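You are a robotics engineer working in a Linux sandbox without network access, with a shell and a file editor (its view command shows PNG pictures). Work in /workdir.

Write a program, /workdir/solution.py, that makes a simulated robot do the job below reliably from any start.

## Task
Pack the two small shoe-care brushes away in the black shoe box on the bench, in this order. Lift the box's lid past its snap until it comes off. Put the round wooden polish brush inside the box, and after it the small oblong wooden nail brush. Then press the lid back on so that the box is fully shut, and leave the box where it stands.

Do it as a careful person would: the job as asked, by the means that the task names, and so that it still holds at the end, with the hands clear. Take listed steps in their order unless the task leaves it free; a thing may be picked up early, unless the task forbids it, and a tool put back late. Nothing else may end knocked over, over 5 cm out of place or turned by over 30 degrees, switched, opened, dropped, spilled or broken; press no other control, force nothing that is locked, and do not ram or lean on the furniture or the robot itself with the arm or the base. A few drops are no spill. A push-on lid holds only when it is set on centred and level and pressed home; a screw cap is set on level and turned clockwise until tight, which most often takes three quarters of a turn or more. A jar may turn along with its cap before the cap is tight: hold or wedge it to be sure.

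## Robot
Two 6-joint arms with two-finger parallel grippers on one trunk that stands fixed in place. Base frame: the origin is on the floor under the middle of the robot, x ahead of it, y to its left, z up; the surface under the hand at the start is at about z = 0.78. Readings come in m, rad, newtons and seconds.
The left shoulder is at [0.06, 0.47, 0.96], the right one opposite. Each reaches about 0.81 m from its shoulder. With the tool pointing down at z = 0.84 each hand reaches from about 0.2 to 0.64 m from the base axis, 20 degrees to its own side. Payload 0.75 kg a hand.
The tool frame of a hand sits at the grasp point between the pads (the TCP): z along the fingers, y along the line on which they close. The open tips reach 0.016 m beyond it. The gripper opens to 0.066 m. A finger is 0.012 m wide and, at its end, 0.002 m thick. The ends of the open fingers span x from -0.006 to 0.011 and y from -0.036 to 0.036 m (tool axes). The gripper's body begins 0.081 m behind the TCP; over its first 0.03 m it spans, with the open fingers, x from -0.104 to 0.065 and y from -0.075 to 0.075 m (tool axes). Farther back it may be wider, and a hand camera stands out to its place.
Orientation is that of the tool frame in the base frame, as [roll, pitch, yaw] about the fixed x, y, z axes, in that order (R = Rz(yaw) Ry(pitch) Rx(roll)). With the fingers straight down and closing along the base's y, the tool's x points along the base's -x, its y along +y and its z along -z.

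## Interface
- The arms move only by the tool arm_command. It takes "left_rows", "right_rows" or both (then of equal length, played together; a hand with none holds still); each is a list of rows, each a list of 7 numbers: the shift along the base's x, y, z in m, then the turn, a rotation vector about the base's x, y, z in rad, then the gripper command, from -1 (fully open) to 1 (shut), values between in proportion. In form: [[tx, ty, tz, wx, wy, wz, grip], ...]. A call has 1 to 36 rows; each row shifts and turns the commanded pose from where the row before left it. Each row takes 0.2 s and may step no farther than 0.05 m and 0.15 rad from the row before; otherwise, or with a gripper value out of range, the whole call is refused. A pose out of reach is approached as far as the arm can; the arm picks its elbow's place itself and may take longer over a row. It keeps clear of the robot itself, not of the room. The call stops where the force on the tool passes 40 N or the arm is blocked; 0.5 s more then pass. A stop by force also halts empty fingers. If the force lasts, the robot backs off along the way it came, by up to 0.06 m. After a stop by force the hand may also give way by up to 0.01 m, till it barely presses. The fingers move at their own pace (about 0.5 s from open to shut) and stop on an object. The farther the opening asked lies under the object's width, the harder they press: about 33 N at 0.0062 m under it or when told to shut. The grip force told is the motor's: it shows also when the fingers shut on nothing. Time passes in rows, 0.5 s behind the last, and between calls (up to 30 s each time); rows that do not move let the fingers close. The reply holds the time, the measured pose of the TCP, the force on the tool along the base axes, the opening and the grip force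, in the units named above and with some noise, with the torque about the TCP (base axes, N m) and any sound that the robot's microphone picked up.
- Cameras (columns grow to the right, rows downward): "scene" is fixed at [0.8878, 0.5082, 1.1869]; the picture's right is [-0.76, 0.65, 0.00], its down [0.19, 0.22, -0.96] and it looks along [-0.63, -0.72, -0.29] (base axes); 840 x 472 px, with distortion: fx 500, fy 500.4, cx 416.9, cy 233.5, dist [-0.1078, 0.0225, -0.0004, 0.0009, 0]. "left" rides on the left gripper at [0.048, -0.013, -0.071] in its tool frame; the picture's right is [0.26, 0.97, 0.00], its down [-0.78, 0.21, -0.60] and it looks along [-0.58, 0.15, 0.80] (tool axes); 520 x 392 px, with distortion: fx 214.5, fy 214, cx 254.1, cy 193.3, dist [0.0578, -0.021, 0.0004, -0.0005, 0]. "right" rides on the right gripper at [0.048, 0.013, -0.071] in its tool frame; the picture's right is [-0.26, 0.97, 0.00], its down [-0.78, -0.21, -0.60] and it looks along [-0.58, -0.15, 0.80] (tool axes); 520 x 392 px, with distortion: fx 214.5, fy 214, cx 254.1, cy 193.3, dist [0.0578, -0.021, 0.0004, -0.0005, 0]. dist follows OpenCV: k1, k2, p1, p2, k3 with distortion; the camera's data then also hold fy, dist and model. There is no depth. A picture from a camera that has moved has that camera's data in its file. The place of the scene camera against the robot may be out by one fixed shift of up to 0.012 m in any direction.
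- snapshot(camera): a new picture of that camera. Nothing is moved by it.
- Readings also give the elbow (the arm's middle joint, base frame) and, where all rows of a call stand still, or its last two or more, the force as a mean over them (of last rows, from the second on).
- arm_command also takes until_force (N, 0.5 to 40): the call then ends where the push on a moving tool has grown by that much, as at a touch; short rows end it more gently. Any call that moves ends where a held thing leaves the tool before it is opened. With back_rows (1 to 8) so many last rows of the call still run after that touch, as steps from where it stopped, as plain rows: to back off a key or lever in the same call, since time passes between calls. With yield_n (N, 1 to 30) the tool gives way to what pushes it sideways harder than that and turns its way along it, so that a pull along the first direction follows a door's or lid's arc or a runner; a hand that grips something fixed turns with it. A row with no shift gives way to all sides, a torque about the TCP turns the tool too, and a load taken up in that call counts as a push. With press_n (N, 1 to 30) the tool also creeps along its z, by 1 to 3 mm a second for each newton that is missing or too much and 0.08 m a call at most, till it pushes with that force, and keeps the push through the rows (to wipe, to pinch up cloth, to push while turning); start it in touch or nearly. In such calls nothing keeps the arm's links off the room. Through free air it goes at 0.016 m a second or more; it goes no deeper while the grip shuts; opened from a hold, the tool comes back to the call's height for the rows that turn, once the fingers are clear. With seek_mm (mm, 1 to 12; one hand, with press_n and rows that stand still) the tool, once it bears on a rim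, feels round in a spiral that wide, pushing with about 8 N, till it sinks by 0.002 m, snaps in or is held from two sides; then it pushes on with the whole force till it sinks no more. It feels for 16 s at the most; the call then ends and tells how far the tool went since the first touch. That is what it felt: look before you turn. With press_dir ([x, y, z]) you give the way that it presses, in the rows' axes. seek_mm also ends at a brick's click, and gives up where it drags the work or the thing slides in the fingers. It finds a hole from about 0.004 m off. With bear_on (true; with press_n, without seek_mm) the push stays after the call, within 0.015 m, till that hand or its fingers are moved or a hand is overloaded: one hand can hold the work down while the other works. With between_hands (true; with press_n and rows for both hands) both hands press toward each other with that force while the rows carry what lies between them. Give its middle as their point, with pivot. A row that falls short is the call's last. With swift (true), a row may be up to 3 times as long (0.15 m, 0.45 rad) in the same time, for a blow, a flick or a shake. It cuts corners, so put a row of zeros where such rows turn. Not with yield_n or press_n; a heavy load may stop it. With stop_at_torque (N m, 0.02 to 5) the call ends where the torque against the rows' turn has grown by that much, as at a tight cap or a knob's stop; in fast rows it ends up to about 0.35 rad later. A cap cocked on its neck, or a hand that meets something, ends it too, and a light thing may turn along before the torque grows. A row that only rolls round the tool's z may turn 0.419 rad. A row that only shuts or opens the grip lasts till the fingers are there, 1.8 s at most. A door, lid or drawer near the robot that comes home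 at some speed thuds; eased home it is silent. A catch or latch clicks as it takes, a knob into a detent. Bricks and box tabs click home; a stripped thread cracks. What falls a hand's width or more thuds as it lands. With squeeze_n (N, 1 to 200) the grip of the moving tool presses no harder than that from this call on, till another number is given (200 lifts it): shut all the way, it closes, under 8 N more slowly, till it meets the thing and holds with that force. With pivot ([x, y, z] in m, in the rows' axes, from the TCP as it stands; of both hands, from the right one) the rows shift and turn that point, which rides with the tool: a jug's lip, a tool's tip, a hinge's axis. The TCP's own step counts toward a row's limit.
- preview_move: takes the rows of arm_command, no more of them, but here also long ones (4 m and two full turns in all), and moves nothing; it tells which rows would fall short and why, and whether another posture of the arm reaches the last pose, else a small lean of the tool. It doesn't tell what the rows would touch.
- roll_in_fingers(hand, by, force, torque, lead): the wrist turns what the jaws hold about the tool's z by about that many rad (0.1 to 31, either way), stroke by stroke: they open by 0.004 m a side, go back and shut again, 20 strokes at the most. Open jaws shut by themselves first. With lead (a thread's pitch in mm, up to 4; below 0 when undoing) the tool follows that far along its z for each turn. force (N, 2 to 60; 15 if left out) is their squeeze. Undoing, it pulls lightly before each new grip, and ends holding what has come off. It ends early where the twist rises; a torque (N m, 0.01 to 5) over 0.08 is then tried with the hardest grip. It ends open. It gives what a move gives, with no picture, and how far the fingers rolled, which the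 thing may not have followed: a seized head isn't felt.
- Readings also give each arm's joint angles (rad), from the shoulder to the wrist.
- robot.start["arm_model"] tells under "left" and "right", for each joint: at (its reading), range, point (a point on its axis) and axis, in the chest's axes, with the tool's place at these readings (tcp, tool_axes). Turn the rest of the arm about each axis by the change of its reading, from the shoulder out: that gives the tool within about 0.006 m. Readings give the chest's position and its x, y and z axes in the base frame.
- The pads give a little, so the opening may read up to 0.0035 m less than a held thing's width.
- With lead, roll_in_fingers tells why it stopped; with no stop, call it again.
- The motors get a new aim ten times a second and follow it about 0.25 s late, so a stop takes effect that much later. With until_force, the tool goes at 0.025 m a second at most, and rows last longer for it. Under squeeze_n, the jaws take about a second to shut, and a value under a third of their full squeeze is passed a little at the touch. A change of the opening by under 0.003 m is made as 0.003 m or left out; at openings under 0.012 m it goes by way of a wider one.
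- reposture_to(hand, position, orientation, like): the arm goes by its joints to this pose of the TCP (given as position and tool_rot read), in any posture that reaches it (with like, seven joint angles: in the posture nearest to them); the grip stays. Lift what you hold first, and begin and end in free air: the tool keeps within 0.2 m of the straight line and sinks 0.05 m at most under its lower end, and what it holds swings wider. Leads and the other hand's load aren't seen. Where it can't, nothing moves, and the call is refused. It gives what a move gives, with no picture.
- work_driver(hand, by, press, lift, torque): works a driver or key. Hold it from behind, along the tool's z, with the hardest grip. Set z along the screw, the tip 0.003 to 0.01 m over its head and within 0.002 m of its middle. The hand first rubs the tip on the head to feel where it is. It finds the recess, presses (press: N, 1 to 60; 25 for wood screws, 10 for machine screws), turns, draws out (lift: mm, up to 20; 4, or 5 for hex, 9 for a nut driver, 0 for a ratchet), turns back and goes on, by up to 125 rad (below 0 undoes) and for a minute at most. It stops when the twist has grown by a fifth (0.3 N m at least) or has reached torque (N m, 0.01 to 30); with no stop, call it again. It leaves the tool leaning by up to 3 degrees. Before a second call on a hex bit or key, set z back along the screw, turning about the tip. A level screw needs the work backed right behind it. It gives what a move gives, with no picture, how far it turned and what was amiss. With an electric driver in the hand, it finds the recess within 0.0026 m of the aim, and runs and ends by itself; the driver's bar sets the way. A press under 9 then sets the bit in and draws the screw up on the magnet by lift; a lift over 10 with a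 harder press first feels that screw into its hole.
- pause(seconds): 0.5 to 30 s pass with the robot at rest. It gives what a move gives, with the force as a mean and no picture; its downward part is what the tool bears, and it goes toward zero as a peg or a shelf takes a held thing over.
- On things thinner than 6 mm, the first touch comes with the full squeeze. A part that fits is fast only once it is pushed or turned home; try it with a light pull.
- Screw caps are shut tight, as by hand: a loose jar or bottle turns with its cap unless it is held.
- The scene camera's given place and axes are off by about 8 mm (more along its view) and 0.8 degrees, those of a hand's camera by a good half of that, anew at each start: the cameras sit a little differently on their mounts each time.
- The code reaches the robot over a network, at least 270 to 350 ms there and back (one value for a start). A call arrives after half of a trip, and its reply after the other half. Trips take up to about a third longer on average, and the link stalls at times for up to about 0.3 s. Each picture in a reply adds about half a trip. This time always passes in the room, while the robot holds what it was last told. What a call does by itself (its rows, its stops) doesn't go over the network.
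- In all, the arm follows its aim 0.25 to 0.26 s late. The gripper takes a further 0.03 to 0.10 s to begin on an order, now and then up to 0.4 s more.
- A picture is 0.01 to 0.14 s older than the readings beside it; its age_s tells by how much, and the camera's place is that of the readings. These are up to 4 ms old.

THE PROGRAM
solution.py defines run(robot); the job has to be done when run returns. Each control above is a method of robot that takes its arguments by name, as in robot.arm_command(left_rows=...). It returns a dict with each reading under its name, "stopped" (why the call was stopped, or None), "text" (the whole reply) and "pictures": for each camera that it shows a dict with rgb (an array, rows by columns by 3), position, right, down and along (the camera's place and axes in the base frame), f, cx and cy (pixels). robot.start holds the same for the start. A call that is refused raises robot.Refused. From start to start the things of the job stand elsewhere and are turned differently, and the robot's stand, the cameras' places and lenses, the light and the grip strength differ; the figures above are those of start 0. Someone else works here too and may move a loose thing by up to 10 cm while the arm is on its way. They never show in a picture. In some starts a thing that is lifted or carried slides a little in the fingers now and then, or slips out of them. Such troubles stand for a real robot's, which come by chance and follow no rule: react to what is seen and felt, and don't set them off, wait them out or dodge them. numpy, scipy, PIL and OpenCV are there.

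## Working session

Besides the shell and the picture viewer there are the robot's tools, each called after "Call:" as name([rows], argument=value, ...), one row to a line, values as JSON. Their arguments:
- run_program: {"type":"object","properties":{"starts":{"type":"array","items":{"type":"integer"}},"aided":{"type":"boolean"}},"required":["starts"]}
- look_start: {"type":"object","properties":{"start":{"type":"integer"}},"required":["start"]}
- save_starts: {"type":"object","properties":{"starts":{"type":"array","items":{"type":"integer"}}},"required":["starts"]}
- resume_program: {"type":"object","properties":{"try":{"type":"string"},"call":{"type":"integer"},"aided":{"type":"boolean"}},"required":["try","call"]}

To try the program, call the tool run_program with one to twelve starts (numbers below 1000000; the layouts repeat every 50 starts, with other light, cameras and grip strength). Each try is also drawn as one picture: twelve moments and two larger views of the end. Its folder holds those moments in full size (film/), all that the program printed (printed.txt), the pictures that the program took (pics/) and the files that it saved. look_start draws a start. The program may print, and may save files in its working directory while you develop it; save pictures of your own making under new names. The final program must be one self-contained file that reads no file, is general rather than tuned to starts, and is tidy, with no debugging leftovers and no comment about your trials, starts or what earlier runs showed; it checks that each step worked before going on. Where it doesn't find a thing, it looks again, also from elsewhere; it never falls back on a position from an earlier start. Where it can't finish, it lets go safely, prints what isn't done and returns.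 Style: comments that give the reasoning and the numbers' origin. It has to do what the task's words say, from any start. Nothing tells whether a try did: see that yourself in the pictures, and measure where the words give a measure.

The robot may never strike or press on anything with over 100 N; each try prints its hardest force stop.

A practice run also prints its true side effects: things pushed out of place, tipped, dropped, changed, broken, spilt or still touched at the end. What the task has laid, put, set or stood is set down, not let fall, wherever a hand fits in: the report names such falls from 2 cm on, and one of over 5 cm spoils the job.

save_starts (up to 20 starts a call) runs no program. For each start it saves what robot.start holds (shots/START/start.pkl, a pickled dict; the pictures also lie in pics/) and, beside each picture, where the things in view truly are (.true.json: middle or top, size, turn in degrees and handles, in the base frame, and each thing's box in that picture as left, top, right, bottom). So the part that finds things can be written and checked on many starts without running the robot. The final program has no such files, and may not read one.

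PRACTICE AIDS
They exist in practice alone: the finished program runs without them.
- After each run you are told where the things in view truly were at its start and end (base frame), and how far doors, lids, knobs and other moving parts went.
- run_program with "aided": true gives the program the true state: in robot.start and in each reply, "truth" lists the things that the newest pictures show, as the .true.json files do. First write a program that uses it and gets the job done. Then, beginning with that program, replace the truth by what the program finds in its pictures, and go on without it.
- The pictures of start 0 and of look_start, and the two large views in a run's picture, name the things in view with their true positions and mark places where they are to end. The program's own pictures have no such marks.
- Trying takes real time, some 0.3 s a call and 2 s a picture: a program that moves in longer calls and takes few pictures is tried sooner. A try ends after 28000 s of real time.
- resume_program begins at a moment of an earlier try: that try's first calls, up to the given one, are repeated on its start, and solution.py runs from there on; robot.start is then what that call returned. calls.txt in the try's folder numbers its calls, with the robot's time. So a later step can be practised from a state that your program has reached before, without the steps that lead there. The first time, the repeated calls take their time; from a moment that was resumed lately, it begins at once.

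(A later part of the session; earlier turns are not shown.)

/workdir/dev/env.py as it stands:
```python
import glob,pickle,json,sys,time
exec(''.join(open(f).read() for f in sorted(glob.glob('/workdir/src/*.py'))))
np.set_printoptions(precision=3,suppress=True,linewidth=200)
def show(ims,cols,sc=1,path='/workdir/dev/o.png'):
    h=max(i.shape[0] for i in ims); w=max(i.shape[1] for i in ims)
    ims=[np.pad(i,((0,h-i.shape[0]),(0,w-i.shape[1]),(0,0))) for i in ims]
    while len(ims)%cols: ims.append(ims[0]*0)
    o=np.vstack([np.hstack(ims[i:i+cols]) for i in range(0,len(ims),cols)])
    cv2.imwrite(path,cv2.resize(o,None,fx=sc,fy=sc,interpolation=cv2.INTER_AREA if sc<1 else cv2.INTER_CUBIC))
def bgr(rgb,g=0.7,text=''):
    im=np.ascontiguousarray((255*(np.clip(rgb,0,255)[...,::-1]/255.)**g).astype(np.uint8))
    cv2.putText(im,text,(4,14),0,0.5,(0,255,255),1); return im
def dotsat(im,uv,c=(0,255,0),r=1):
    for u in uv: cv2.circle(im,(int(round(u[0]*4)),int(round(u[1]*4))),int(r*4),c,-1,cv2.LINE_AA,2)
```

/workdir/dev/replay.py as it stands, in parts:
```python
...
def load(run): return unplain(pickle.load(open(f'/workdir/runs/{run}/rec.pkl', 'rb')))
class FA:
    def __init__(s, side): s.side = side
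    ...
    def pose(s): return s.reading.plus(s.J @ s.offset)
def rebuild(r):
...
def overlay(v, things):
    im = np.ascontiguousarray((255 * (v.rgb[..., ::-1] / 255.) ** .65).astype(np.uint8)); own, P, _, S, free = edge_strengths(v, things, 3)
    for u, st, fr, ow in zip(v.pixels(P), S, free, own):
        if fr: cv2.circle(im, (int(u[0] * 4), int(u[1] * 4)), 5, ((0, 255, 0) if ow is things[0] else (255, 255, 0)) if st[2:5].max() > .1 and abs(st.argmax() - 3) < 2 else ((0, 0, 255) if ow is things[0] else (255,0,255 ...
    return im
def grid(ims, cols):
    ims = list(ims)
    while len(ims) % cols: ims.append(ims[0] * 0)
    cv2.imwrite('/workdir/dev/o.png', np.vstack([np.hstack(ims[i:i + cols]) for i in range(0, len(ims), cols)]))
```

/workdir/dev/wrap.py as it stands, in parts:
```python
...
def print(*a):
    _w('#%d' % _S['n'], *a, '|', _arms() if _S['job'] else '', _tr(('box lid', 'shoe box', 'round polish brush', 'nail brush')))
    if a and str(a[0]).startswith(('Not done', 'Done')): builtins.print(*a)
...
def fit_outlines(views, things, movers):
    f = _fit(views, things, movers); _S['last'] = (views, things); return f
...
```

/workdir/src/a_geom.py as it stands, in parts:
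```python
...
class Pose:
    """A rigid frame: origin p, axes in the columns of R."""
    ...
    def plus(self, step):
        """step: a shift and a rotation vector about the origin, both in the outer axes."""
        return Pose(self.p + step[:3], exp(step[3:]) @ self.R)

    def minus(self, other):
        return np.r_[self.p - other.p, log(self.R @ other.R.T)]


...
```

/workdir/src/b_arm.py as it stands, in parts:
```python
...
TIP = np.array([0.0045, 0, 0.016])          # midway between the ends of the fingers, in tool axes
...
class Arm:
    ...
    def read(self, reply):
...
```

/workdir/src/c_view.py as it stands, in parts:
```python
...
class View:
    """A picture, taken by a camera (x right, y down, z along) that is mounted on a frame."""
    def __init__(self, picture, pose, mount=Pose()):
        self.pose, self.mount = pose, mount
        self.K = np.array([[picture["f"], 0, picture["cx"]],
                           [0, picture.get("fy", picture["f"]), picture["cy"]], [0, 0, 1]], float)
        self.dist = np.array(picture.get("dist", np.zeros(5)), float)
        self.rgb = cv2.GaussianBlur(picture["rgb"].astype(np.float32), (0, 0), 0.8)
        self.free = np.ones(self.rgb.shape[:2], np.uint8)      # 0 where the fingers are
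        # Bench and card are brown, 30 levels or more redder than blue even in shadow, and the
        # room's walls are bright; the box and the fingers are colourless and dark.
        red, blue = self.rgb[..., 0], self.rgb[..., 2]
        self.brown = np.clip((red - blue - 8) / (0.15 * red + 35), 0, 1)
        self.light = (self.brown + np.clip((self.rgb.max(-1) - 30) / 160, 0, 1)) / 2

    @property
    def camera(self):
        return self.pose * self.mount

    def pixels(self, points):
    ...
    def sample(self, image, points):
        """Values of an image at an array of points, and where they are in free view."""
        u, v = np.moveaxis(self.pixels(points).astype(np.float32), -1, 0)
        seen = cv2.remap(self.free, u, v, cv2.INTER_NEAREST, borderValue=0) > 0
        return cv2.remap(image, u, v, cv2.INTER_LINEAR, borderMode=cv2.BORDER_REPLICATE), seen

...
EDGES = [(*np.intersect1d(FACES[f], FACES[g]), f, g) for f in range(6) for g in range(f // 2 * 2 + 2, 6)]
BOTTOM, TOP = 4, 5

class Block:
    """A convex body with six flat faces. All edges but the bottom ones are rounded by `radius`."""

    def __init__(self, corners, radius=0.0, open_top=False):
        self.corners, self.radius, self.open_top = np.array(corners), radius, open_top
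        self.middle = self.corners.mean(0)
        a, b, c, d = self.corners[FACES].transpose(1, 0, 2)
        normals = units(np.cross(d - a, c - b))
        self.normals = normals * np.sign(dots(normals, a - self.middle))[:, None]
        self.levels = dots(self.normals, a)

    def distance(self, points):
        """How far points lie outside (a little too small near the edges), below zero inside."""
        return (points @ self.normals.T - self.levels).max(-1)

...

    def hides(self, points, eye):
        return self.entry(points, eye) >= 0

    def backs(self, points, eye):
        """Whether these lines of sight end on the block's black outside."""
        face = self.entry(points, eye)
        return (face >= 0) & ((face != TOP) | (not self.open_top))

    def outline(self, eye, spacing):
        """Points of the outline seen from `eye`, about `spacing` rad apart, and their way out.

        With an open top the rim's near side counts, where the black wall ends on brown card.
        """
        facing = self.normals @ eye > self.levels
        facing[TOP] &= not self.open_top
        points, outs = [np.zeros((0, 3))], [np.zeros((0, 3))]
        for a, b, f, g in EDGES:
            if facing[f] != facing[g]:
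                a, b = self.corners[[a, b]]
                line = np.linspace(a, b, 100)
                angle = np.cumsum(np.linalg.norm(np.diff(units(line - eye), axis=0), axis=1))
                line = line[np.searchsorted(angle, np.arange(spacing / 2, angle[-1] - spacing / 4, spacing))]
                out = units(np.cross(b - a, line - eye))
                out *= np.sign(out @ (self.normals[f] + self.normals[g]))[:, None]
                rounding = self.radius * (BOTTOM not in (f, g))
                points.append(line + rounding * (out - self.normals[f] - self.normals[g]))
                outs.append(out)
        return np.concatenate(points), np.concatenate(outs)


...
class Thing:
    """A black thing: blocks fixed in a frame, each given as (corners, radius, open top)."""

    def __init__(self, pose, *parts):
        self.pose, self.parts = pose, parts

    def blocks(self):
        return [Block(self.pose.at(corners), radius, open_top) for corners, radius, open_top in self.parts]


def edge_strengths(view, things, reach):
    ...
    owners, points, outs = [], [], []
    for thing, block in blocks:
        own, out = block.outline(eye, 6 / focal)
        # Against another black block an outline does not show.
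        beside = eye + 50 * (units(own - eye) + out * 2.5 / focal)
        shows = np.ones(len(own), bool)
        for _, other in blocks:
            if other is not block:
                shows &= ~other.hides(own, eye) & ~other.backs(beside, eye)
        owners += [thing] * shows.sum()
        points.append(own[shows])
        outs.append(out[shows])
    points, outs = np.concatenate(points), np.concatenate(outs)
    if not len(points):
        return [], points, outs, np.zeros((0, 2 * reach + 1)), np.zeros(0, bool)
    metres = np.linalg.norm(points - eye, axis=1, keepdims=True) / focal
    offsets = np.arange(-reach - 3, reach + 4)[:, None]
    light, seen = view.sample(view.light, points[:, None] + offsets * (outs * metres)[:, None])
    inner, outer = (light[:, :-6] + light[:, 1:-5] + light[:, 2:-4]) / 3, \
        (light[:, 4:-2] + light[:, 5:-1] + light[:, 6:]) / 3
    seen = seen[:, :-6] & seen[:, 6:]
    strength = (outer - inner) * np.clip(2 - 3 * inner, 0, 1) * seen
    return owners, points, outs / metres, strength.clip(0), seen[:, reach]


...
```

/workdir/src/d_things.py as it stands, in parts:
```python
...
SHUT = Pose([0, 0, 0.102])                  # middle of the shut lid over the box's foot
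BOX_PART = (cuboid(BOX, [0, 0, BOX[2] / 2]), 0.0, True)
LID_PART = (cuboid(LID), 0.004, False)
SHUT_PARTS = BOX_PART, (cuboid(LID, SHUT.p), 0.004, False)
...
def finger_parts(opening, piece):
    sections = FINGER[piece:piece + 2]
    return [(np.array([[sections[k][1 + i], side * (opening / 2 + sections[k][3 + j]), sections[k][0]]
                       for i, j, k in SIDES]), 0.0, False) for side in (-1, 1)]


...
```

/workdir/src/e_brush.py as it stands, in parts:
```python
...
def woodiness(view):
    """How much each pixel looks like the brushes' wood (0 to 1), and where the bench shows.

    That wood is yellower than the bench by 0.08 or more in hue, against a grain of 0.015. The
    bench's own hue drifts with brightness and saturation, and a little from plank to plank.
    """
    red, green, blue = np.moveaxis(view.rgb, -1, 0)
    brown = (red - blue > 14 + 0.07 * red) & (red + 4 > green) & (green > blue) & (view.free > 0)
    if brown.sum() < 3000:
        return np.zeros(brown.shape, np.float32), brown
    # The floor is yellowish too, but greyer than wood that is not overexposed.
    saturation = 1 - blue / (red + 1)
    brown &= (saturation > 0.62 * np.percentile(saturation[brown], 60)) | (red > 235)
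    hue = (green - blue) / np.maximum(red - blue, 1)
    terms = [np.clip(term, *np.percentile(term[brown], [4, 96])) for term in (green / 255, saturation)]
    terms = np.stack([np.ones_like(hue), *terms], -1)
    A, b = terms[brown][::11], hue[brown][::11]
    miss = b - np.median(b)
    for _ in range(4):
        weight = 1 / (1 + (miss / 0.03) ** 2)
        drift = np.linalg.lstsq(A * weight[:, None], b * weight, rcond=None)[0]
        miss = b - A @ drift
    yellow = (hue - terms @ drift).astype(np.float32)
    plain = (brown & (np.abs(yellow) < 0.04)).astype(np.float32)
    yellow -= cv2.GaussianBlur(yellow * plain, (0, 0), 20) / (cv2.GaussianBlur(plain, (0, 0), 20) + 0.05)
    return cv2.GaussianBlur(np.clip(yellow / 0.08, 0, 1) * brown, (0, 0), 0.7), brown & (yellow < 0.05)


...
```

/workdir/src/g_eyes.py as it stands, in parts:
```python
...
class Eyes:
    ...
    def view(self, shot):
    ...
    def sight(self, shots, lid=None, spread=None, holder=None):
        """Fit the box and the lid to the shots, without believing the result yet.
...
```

View /workdir/dev/o.png

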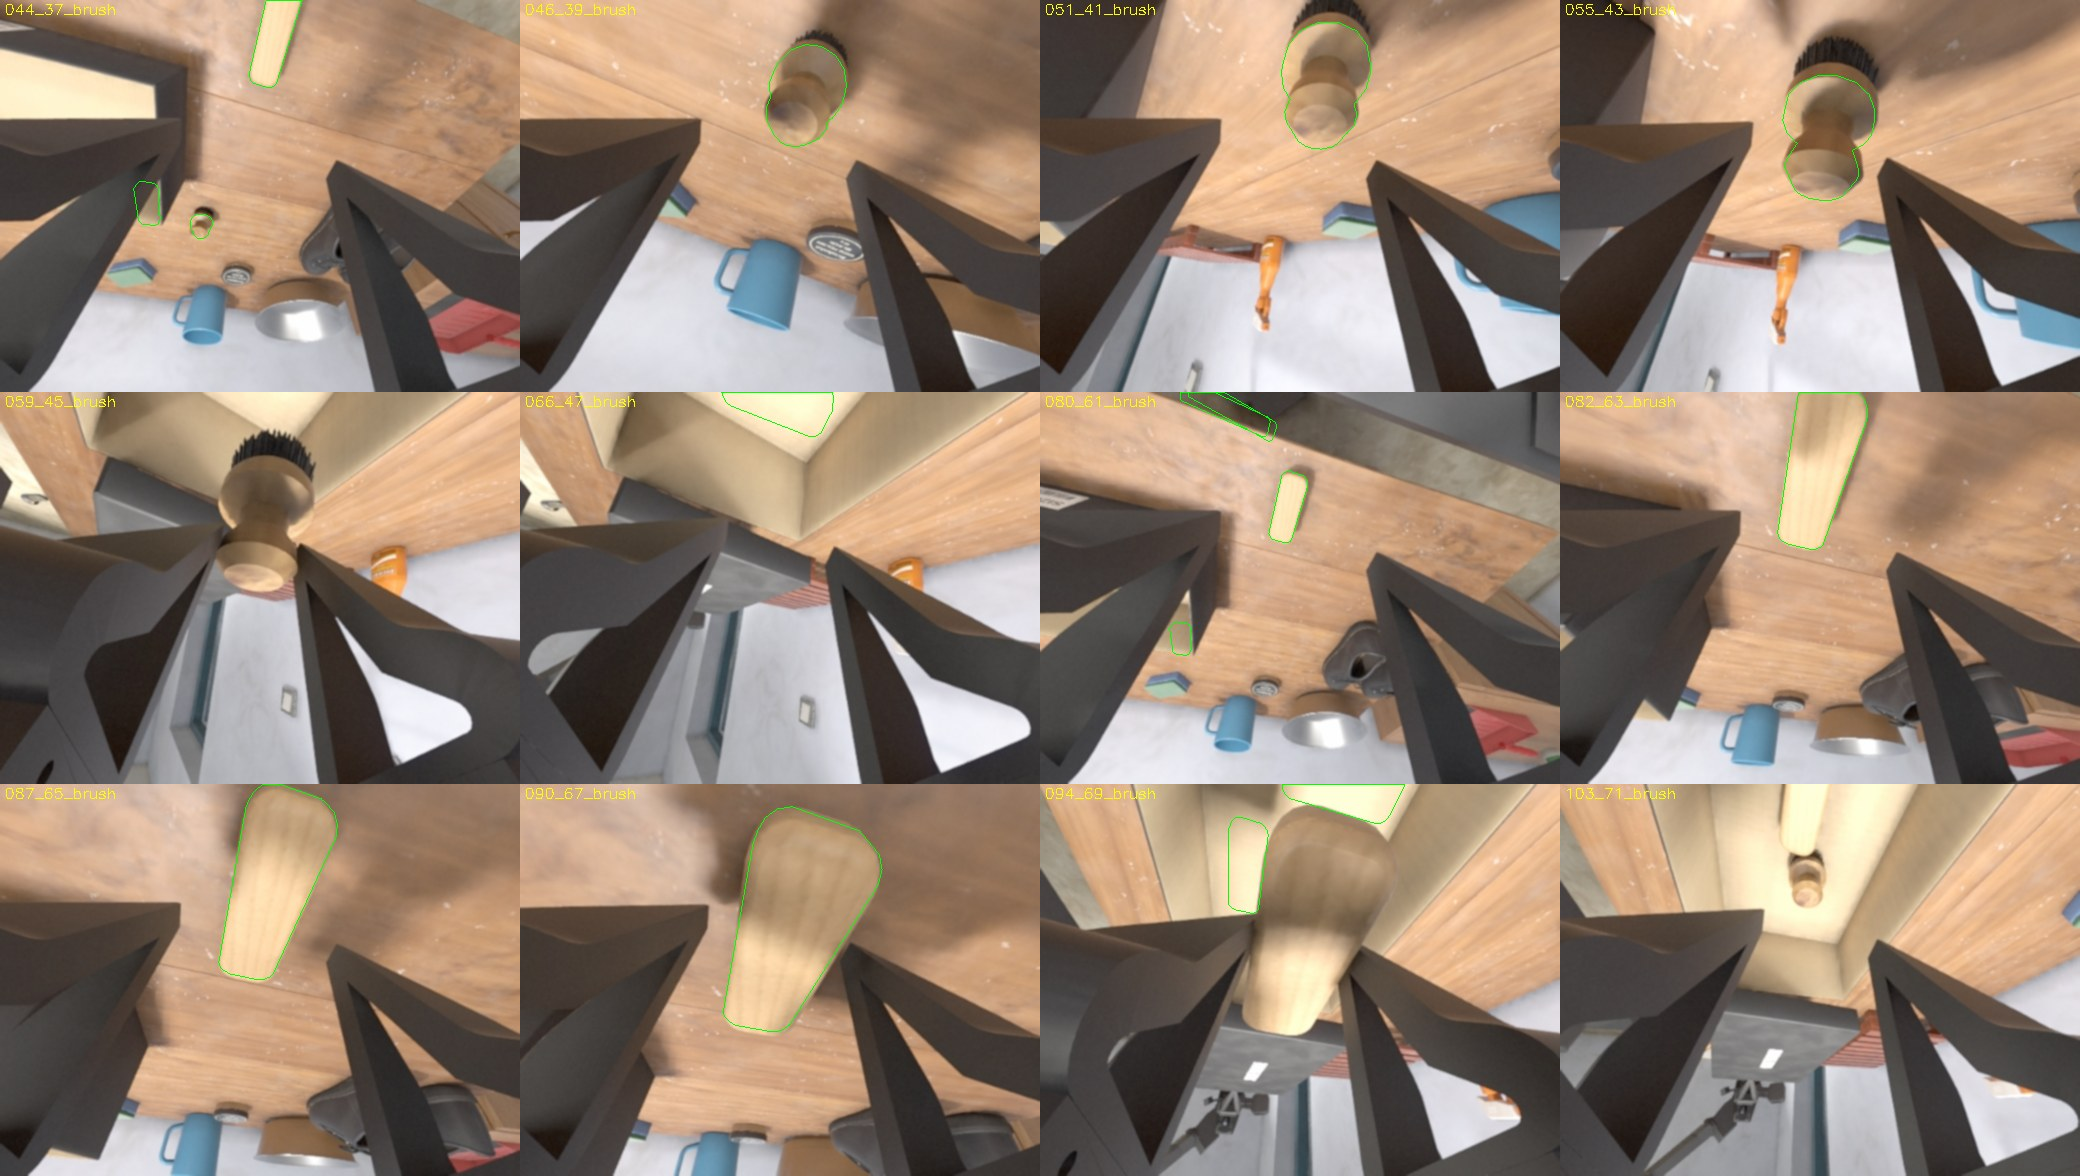

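```bash
cd /workdir
python3 - <<'E'
s=open('src/c_view.py').read()
s=s.replace("""        red, blue = self.rgb[..., 0], self.rgb[..., 2]
        self.brown = np.clip((red - blue - 8) / (0.15 * red + 35), 0, 1)
        self.light = (self.brown + np.clip((self.rgb.max(-1) - 30) / 160, 0, 1)) / 2
""","""        red, green, blue = np.moveaxis(self.rgb, -1, 0)
        self.brown = np.clip((red - blue - 8) / (0.15 * red + 35), 0, 1)
        self.light = (self.brown + np.clip((self.rgb.max(-1) - 30) / 160, 0, 1)) / 2
        self.hue = (green - blue) / np.maximum(red - blue, 1)      # 0 is red, 1 yellow
""")
s=s.replace("""    def __init__(self, corners, radius=0.0, open_top=False):
        self.corners, self.radius, self.open_top = np.array(corners), radius, open_top""","""    def __init__(self, corners, radius=0.0):
        self.corners, self.radius = np.array(corners), radius""")
a=s.index("    def distance(self, points):"); b=s.index("        points, outs = [np.zeros((0, 3))]")
s=s[:a]+'''    def hides(self, points, eye):
        """Whether the lines of sight to these points pass through the block."""
        rate = (points - eye) @ self.normals.T
        at = (self.levels - self.normals @ eye) / np.where(np.abs(rate) < 1e-9, 1e-9, rate)
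        return np.where(rate < 0, at, 0).max(-1) < np.where(rate >= 0, at, 1).min(-1).clip(None, 1)

    def outline(self, eye, spacing):
        """Points of the outline seen from `eye`, about `spacing` rad apart, and their way out."""
        facing = self.normals @ eye > self.levels
'''+s[b:]
s=s.replace("BOTTOM, TOP = 4, 5","BOTTOM = 4")
s=s.replace("each given as (corners, radius, open top)","each given as (corners, radius)")
s=s.replace("Block(self.pose.at(corners), radius, open_top) for corners, radius, open_top in self.parts","Block(self.pose.at(corners), radius) for corners, radius in self.parts")
s=s.replace("~other.backs(beside, eye)","~other.hides(beside, eye)")
a=s.index("    light, seen = view.sample(view.light, points[:, None]"); b=s.index("    return owners, points, outs / metres, strength")
s=s[:a]+'''    values, seen = view.sample(np.dstack([view.light, view.hue, view.brown]),
                               points[:, None] + offsets * (outs * metres)[:, None])
    means = np.moveaxis(values[:, :-2] + values[:, 1:-1] + values[:, 2:], -1, 0) / 3
    (light_in, hue_in, brown_in), (light_out, hue_out, brown_out) = means[..., :-4], means[..., 4:]
    black = (light_out - light_in) * np.clip(2 - 3 * light_in, 0, 1)
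    # Where the open box shows its inside, yellow card meets the redder bench: 0.2 less in hue.
    card = np.minimum(1.5 * (hue_in - hue_out), 0.4) * (np.minimum(brown_in, brown_out) > 0.4)
    seen = seen[:, :-6] & seen[:, 6:]
    strength = np.maximum(black, card) * seen
'''+s[b:]
open('src/c_view.py','w').write(s)
s=open('src/d_things.py').read()
s=s.replace("0.0, True)","0.0)").replace("0.004, False)","0.004)").replace("0.0, False)","0.0)")
open('src/d_things.py','w').write(s)
s=open('src/e_brush.py').read()
s=s.replace("    hue = (green - blue) / np.maximum(red - blue, 1)\n","    hue = view.hue\n")
open('src/e_brush.py','w').write(s)
E
cat > dev/r1.py <<'E'
exec(open('/workdir/dev/replay.py').read())
ims = []
R = load('018_start12')
held0=[r for r in R if r['n']==41][0]['k']['lid']
for r in R:
    if r['n'] in (44,59,66,94,103,68,80,46):
        e, shots, k = rebuild(r); k['lid']=held0
        t=time.time(); s=e.sight(shots,**k); h=k['holder']
        lid=h.reading.plus(h.J @ s.offsets[h])*s.lid
        d=shots[0].J@(s.offsets[shots[0].arm]-shots[0].arm.offset)
        print(r['n'], s.hits, np.round(s.shares,2), d[:3]*1000, np.degrees(d[3:]), '%.2f'%(time.time()-t))
        things = [Thing(s.box, BOX_PART), Thing(lid, LID_PART)]
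        for v in s.views: ims.append(overlay(v, things))
grid(ims, 4)
E
python3 dev/r1.py
```

```text
44 [35, 0] [0.97 0.  ] [-0.419  3.792 -0.253] [0.449 0.164 0.197] 0.05
46 [0, 0] [0. 0.] [0. 0. 0.] [0. 0. 0.] 0.02
59 [36, 21] [0.73 0.45] [-1.114 -0.615  4.026] [-0.179 -0.276 -0.078] 0.05
66 [55, 40] [0.98 0.82] [1.381 1.9   4.112] [-0.258  0.135  0.385] 0.06
68 [32, 0] [1. 0.] [1.649 1.842 0.507] [ 0.323 -0.472  0.015] 0.04
80 [29, 0] [0.94 0.  ] [-1.642  0.001 -0.586] [-0.232  0.474  0.314] 0.04
94 [39, 8] [0.72 0.33] [-6.231 -5.424  0.688] [-0.452  0.614  0.015] 0.05
103 [49, 19] [0.89 0.58] [-6.071 -4.761  0.869] [-0.404  0.718  0.205] 0.05
```

View /workdir/dev/o.png

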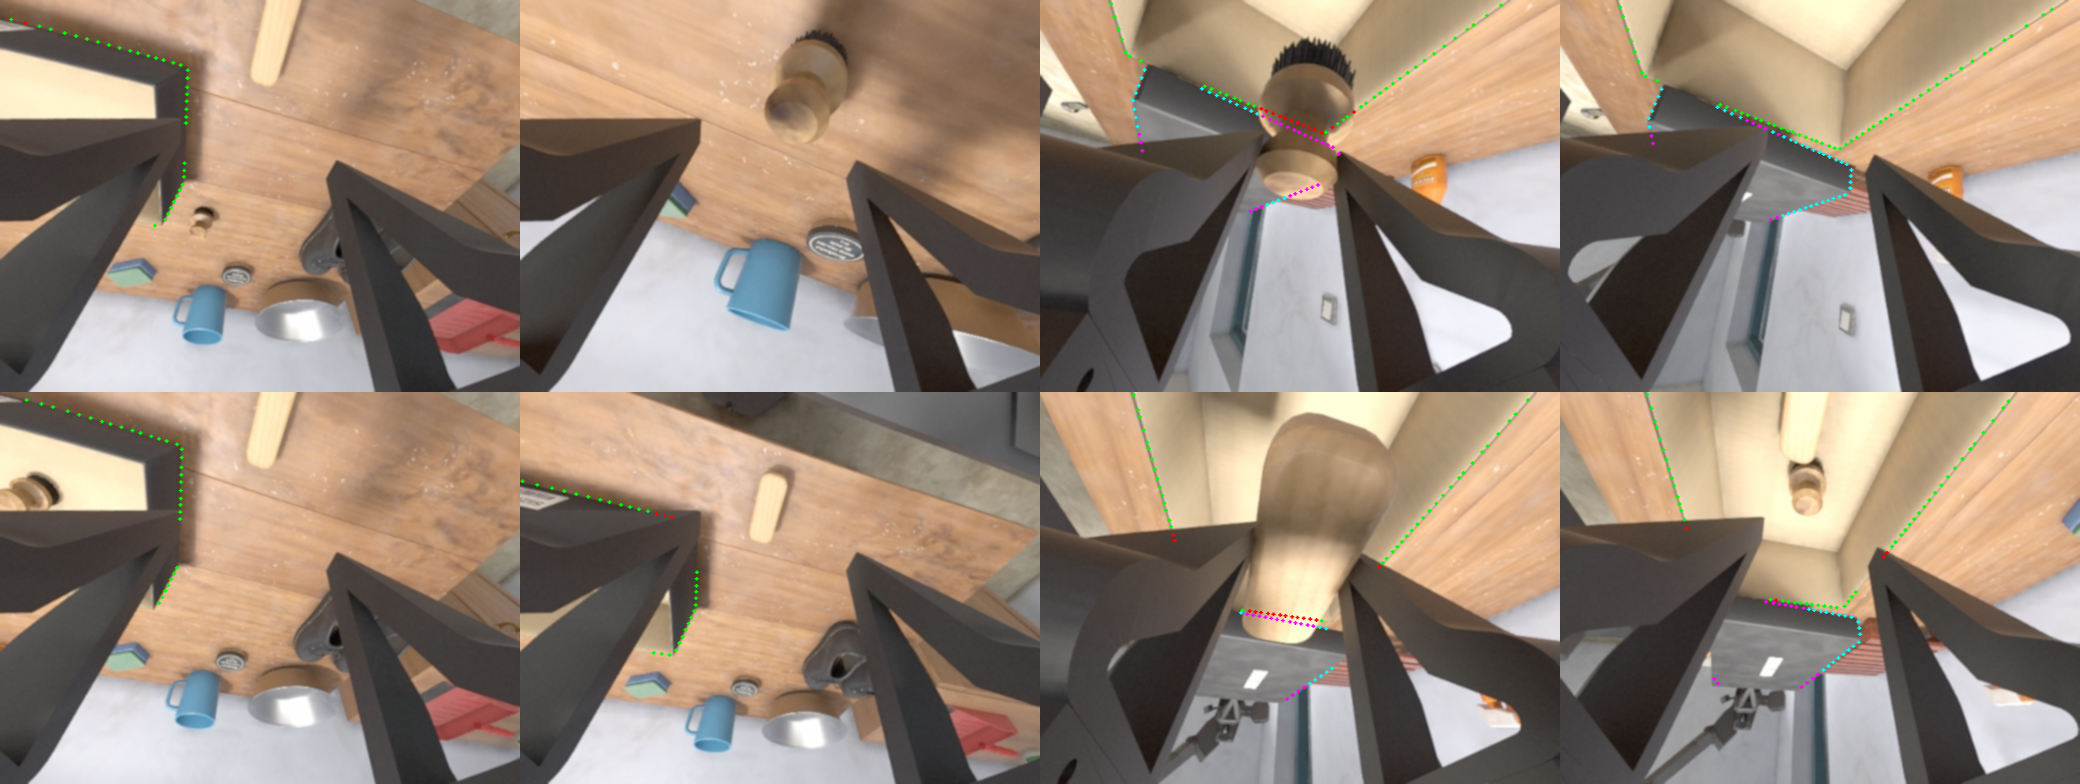

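```bash
cd /workdir; cat > dev/r2.py <<'E'
exec(open('/workdir/dev/replay.py').read())
ims = []
R = load('018_start12'); seen=set(); allv={'left':[], 'right':[]}
for r in R:
    e, shots, k = rebuild(r)
    for sh in shots:
        key=(sh.arm.side, tuple(np.round(sh.picture['position'],4)), round(sh.opening,3))
        if key in seen or sh.opening<0.05: continue
        seen.add(key)
        given = r['mounts'][sh.arm.side] if r['n']==0 else R[0]['mounts'][sh.arm.side]
        view = View(sh.picture, Pose(given.p), Pose(R=given.R))
        fingers = Thing(Pose(), *finger_parts(sh.opening, 0))
        fit = fit_outlines([view], [fingers], {view: np.diag([0.004] * 3 + [0.007] * 3)})
        d=view.camera.minus(given)
        tip=view.pixels(TIP[None])[0]
        print(r['n'], sh.arm.side, fit.hits[fingers], '%.2f'%fit.shares[fingers], d[:3]*1000, np.degrees(d[3:]), tip)
        if len(ims)<8: ims.append(overlay(view,[fingers]))
grid(ims, 4)
E
python3 dev/r2.py | sort -k2,2 -s
```

```text
0 left 36 0.40 [-5.652  0.563  3.473] [ 0.104 -0.05  -0.038] [259.238 152.531]
3 left 37 0.41 [-6.066  0.351  3.143] [ 0.224 -0.006 -0.411] [259.708 151.765]
6 left 32 0.34 [-4.559  0.887  8.143] [ 0.094 -0.02  -0.039] [257.897 159.845]
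27 left 50 0.56 [-5.81   0.492  2.947] [ 0.206  0.018 -0.318] [259.29  152.079]
37 left 50 0.56 [-5.875  0.474  3.08 ] [ 0.207  0.053 -0.355] [259.288 152.225]
41 left 47 0.53 [-5.5    0.576  2.609] [ 0.156 -0.154 -0.189] [259.096 151.619]
44 left 38 0.42 [-5.801  0.525  2.969] [ 0.202 -0.052 -0.276] [259.33 151.83]
46 left 54 0.60 [-5.896  0.572  3.537] [ 0.088 -0.023 -0.146] [259.119 152.176]
51 left 55 0.61 [-5.762  0.756  3.71 ] [ 0.155 -0.028 -0.251] [258.67  152.593]
55 left 59 0.63 [-5.983  0.839  4.267] [ 0.198 -0.024 -0.271] [258.753 152.726]
68 left 39 0.44 [-5.901  0.434  3.177] [ 0.22  -0.029 -0.28 ] [259.642 151.995]
70 left 37 0.41 [-6.097  0.72   3.447] [ 0.131 -0.058 -0.128] [259.109 151.492]
72 left 57 0.63 [-6.014  0.537  3.491] [ 0.142 -0.023 -0.256] [259.269 151.966]
74 left 46 0.52 [-5.868  0.696  2.973] [ 0.161 -0.052 -0.226] [258.933 151.553]
76 left 34 0.39 [-5.456  1.051  1.639] [ 0.007 -0.001 -0.002] [257.645 150.868]
78 left 57 0.64 [-5.926  0.656  3.523] [ 0.168 -0.072 -0.253] [259.077 151.961]
80 left 39 0.43 [-6.024  0.427  3.077] [ 0.222 -0.084 -0.381] [259.623 151.444]
82 left 49 0.54 [-5.846  0.458  3.624] [ 0.134 -0.121 -0.278] [259.368 152.124]
87 left 58 0.64 [-5.954  0.497  3.309] [ 0.126 -0.066 -0.261] [259.289 151.746]
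90 left 57 0.63 [-5.725  0.679  2.592] [ 0.109 -0.059 -0.166] [258.8   151.384]
106 left 54 0.61 [-5.906  0.342  2.762] [ 0.202 -0.024 -0.419] [259.54  151.619]
110 left 48 0.54 [-5.614  0.487  2.874] [ 0.143 -0.041 -0.218] [259.182 152.118]
0 right 36 0.43 [ 3.899 -3.48  -2.054] [ 0.157 -0.028 -0.171] [260.751 160.391]
3 right 48 0.64 [  6.685  -0.068 -10.736] [-0.205 -0.019  0.41 ] [254.878 158.91 ]
6 right 14 0.17 [ 9.004 -0.725  0.349] [-0.023  0.082  0.059] [257.676 174.253]
27 right 36 0.44 [ 2.725  1.792 -3.515] [-0.128  0.007  0.076] [248.555 159.723]
31 right 36 0.44 [ 2.683  1.74  -3.389] [-0.133  0.014  0.078] [248.625 159.777]
37 right 36 0.44 [ 2.594  1.716 -2.958] [-0.16   0.016  0.124] [248.603 160.075]
```

View /workdir/dev/o.png

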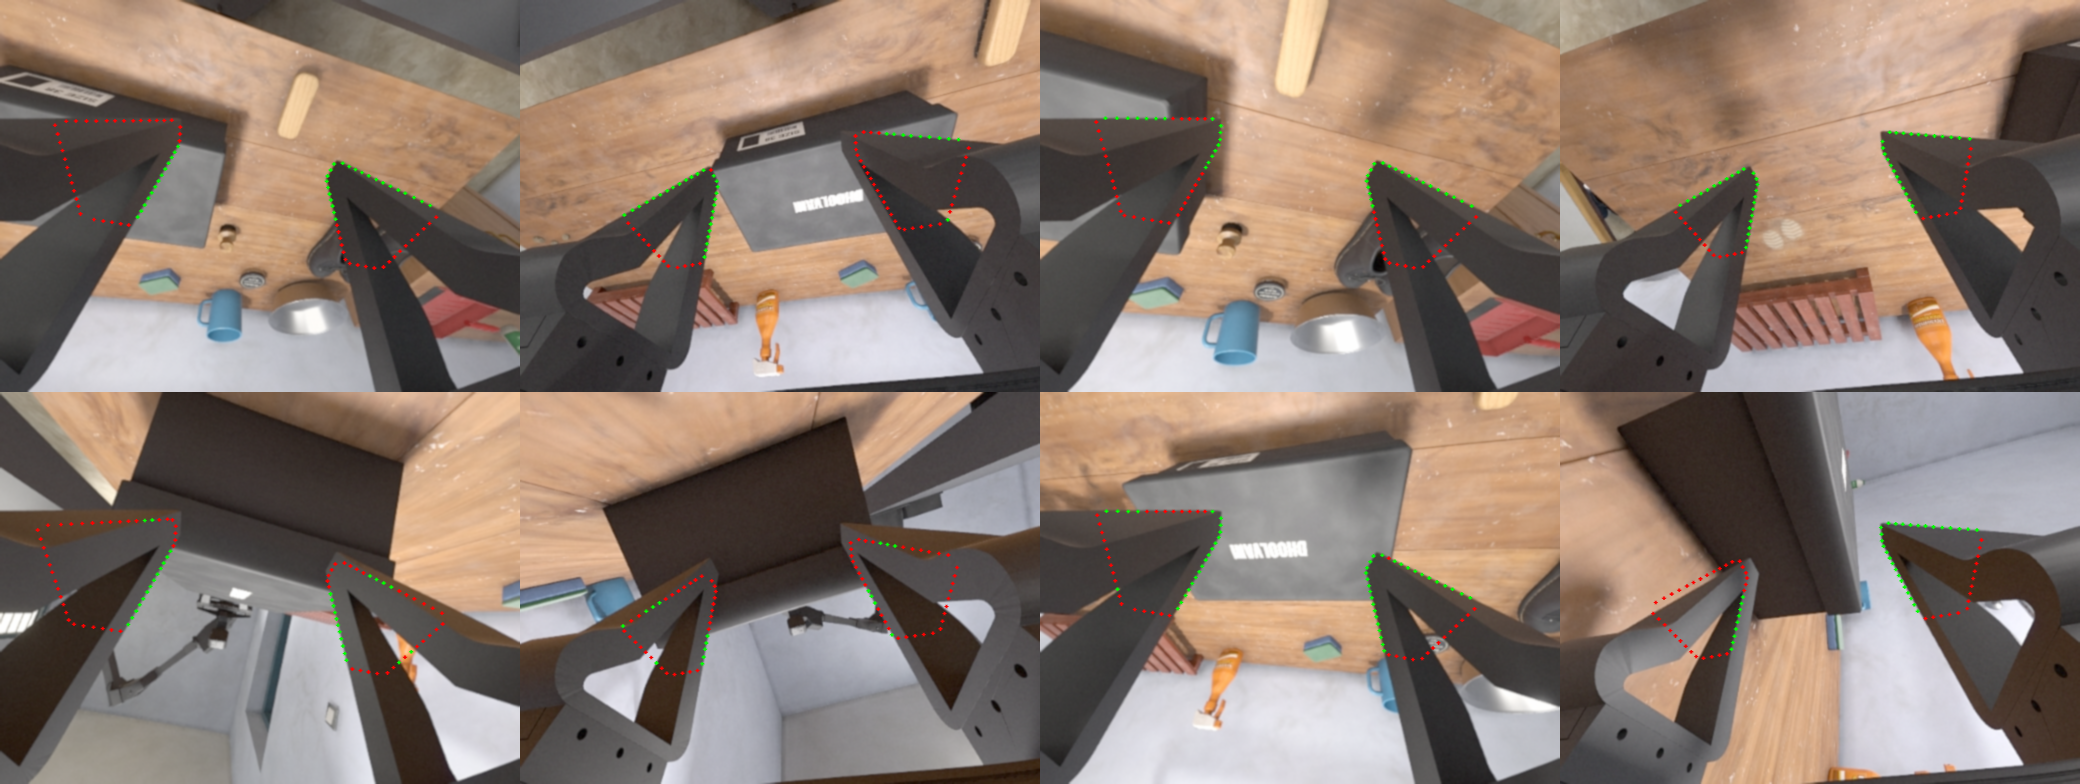

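```bash
cd /workdir; grep -rhoi "heard[^'\"\\]*" runs/*/printed.txt runs/*/log.txt runs/*/calls.txt 2>/dev/null | sort | uniq -c | head; python3 - <<'E'
import cv2,glob,numpy as np
ims=[]
for i in range(20):
    f=glob.glob(f'/workdir/shots/{i}/pics/*left.png')[0]
    im=cv2.imread(f); im=(255*(im/255.)**.7).astype(np.uint8)[40:330,120:500].copy(); cv2.putText(im,str(i),(4,16),0,.6,(0,255,255),2); ims.append(im)
cv2.imwrite('/workdir/dev/o.png',np.vstack([np.hstack(ims[i:i+5]) for i in range(0,20,5)]))
E
```

```text
      2 heard: pop
```

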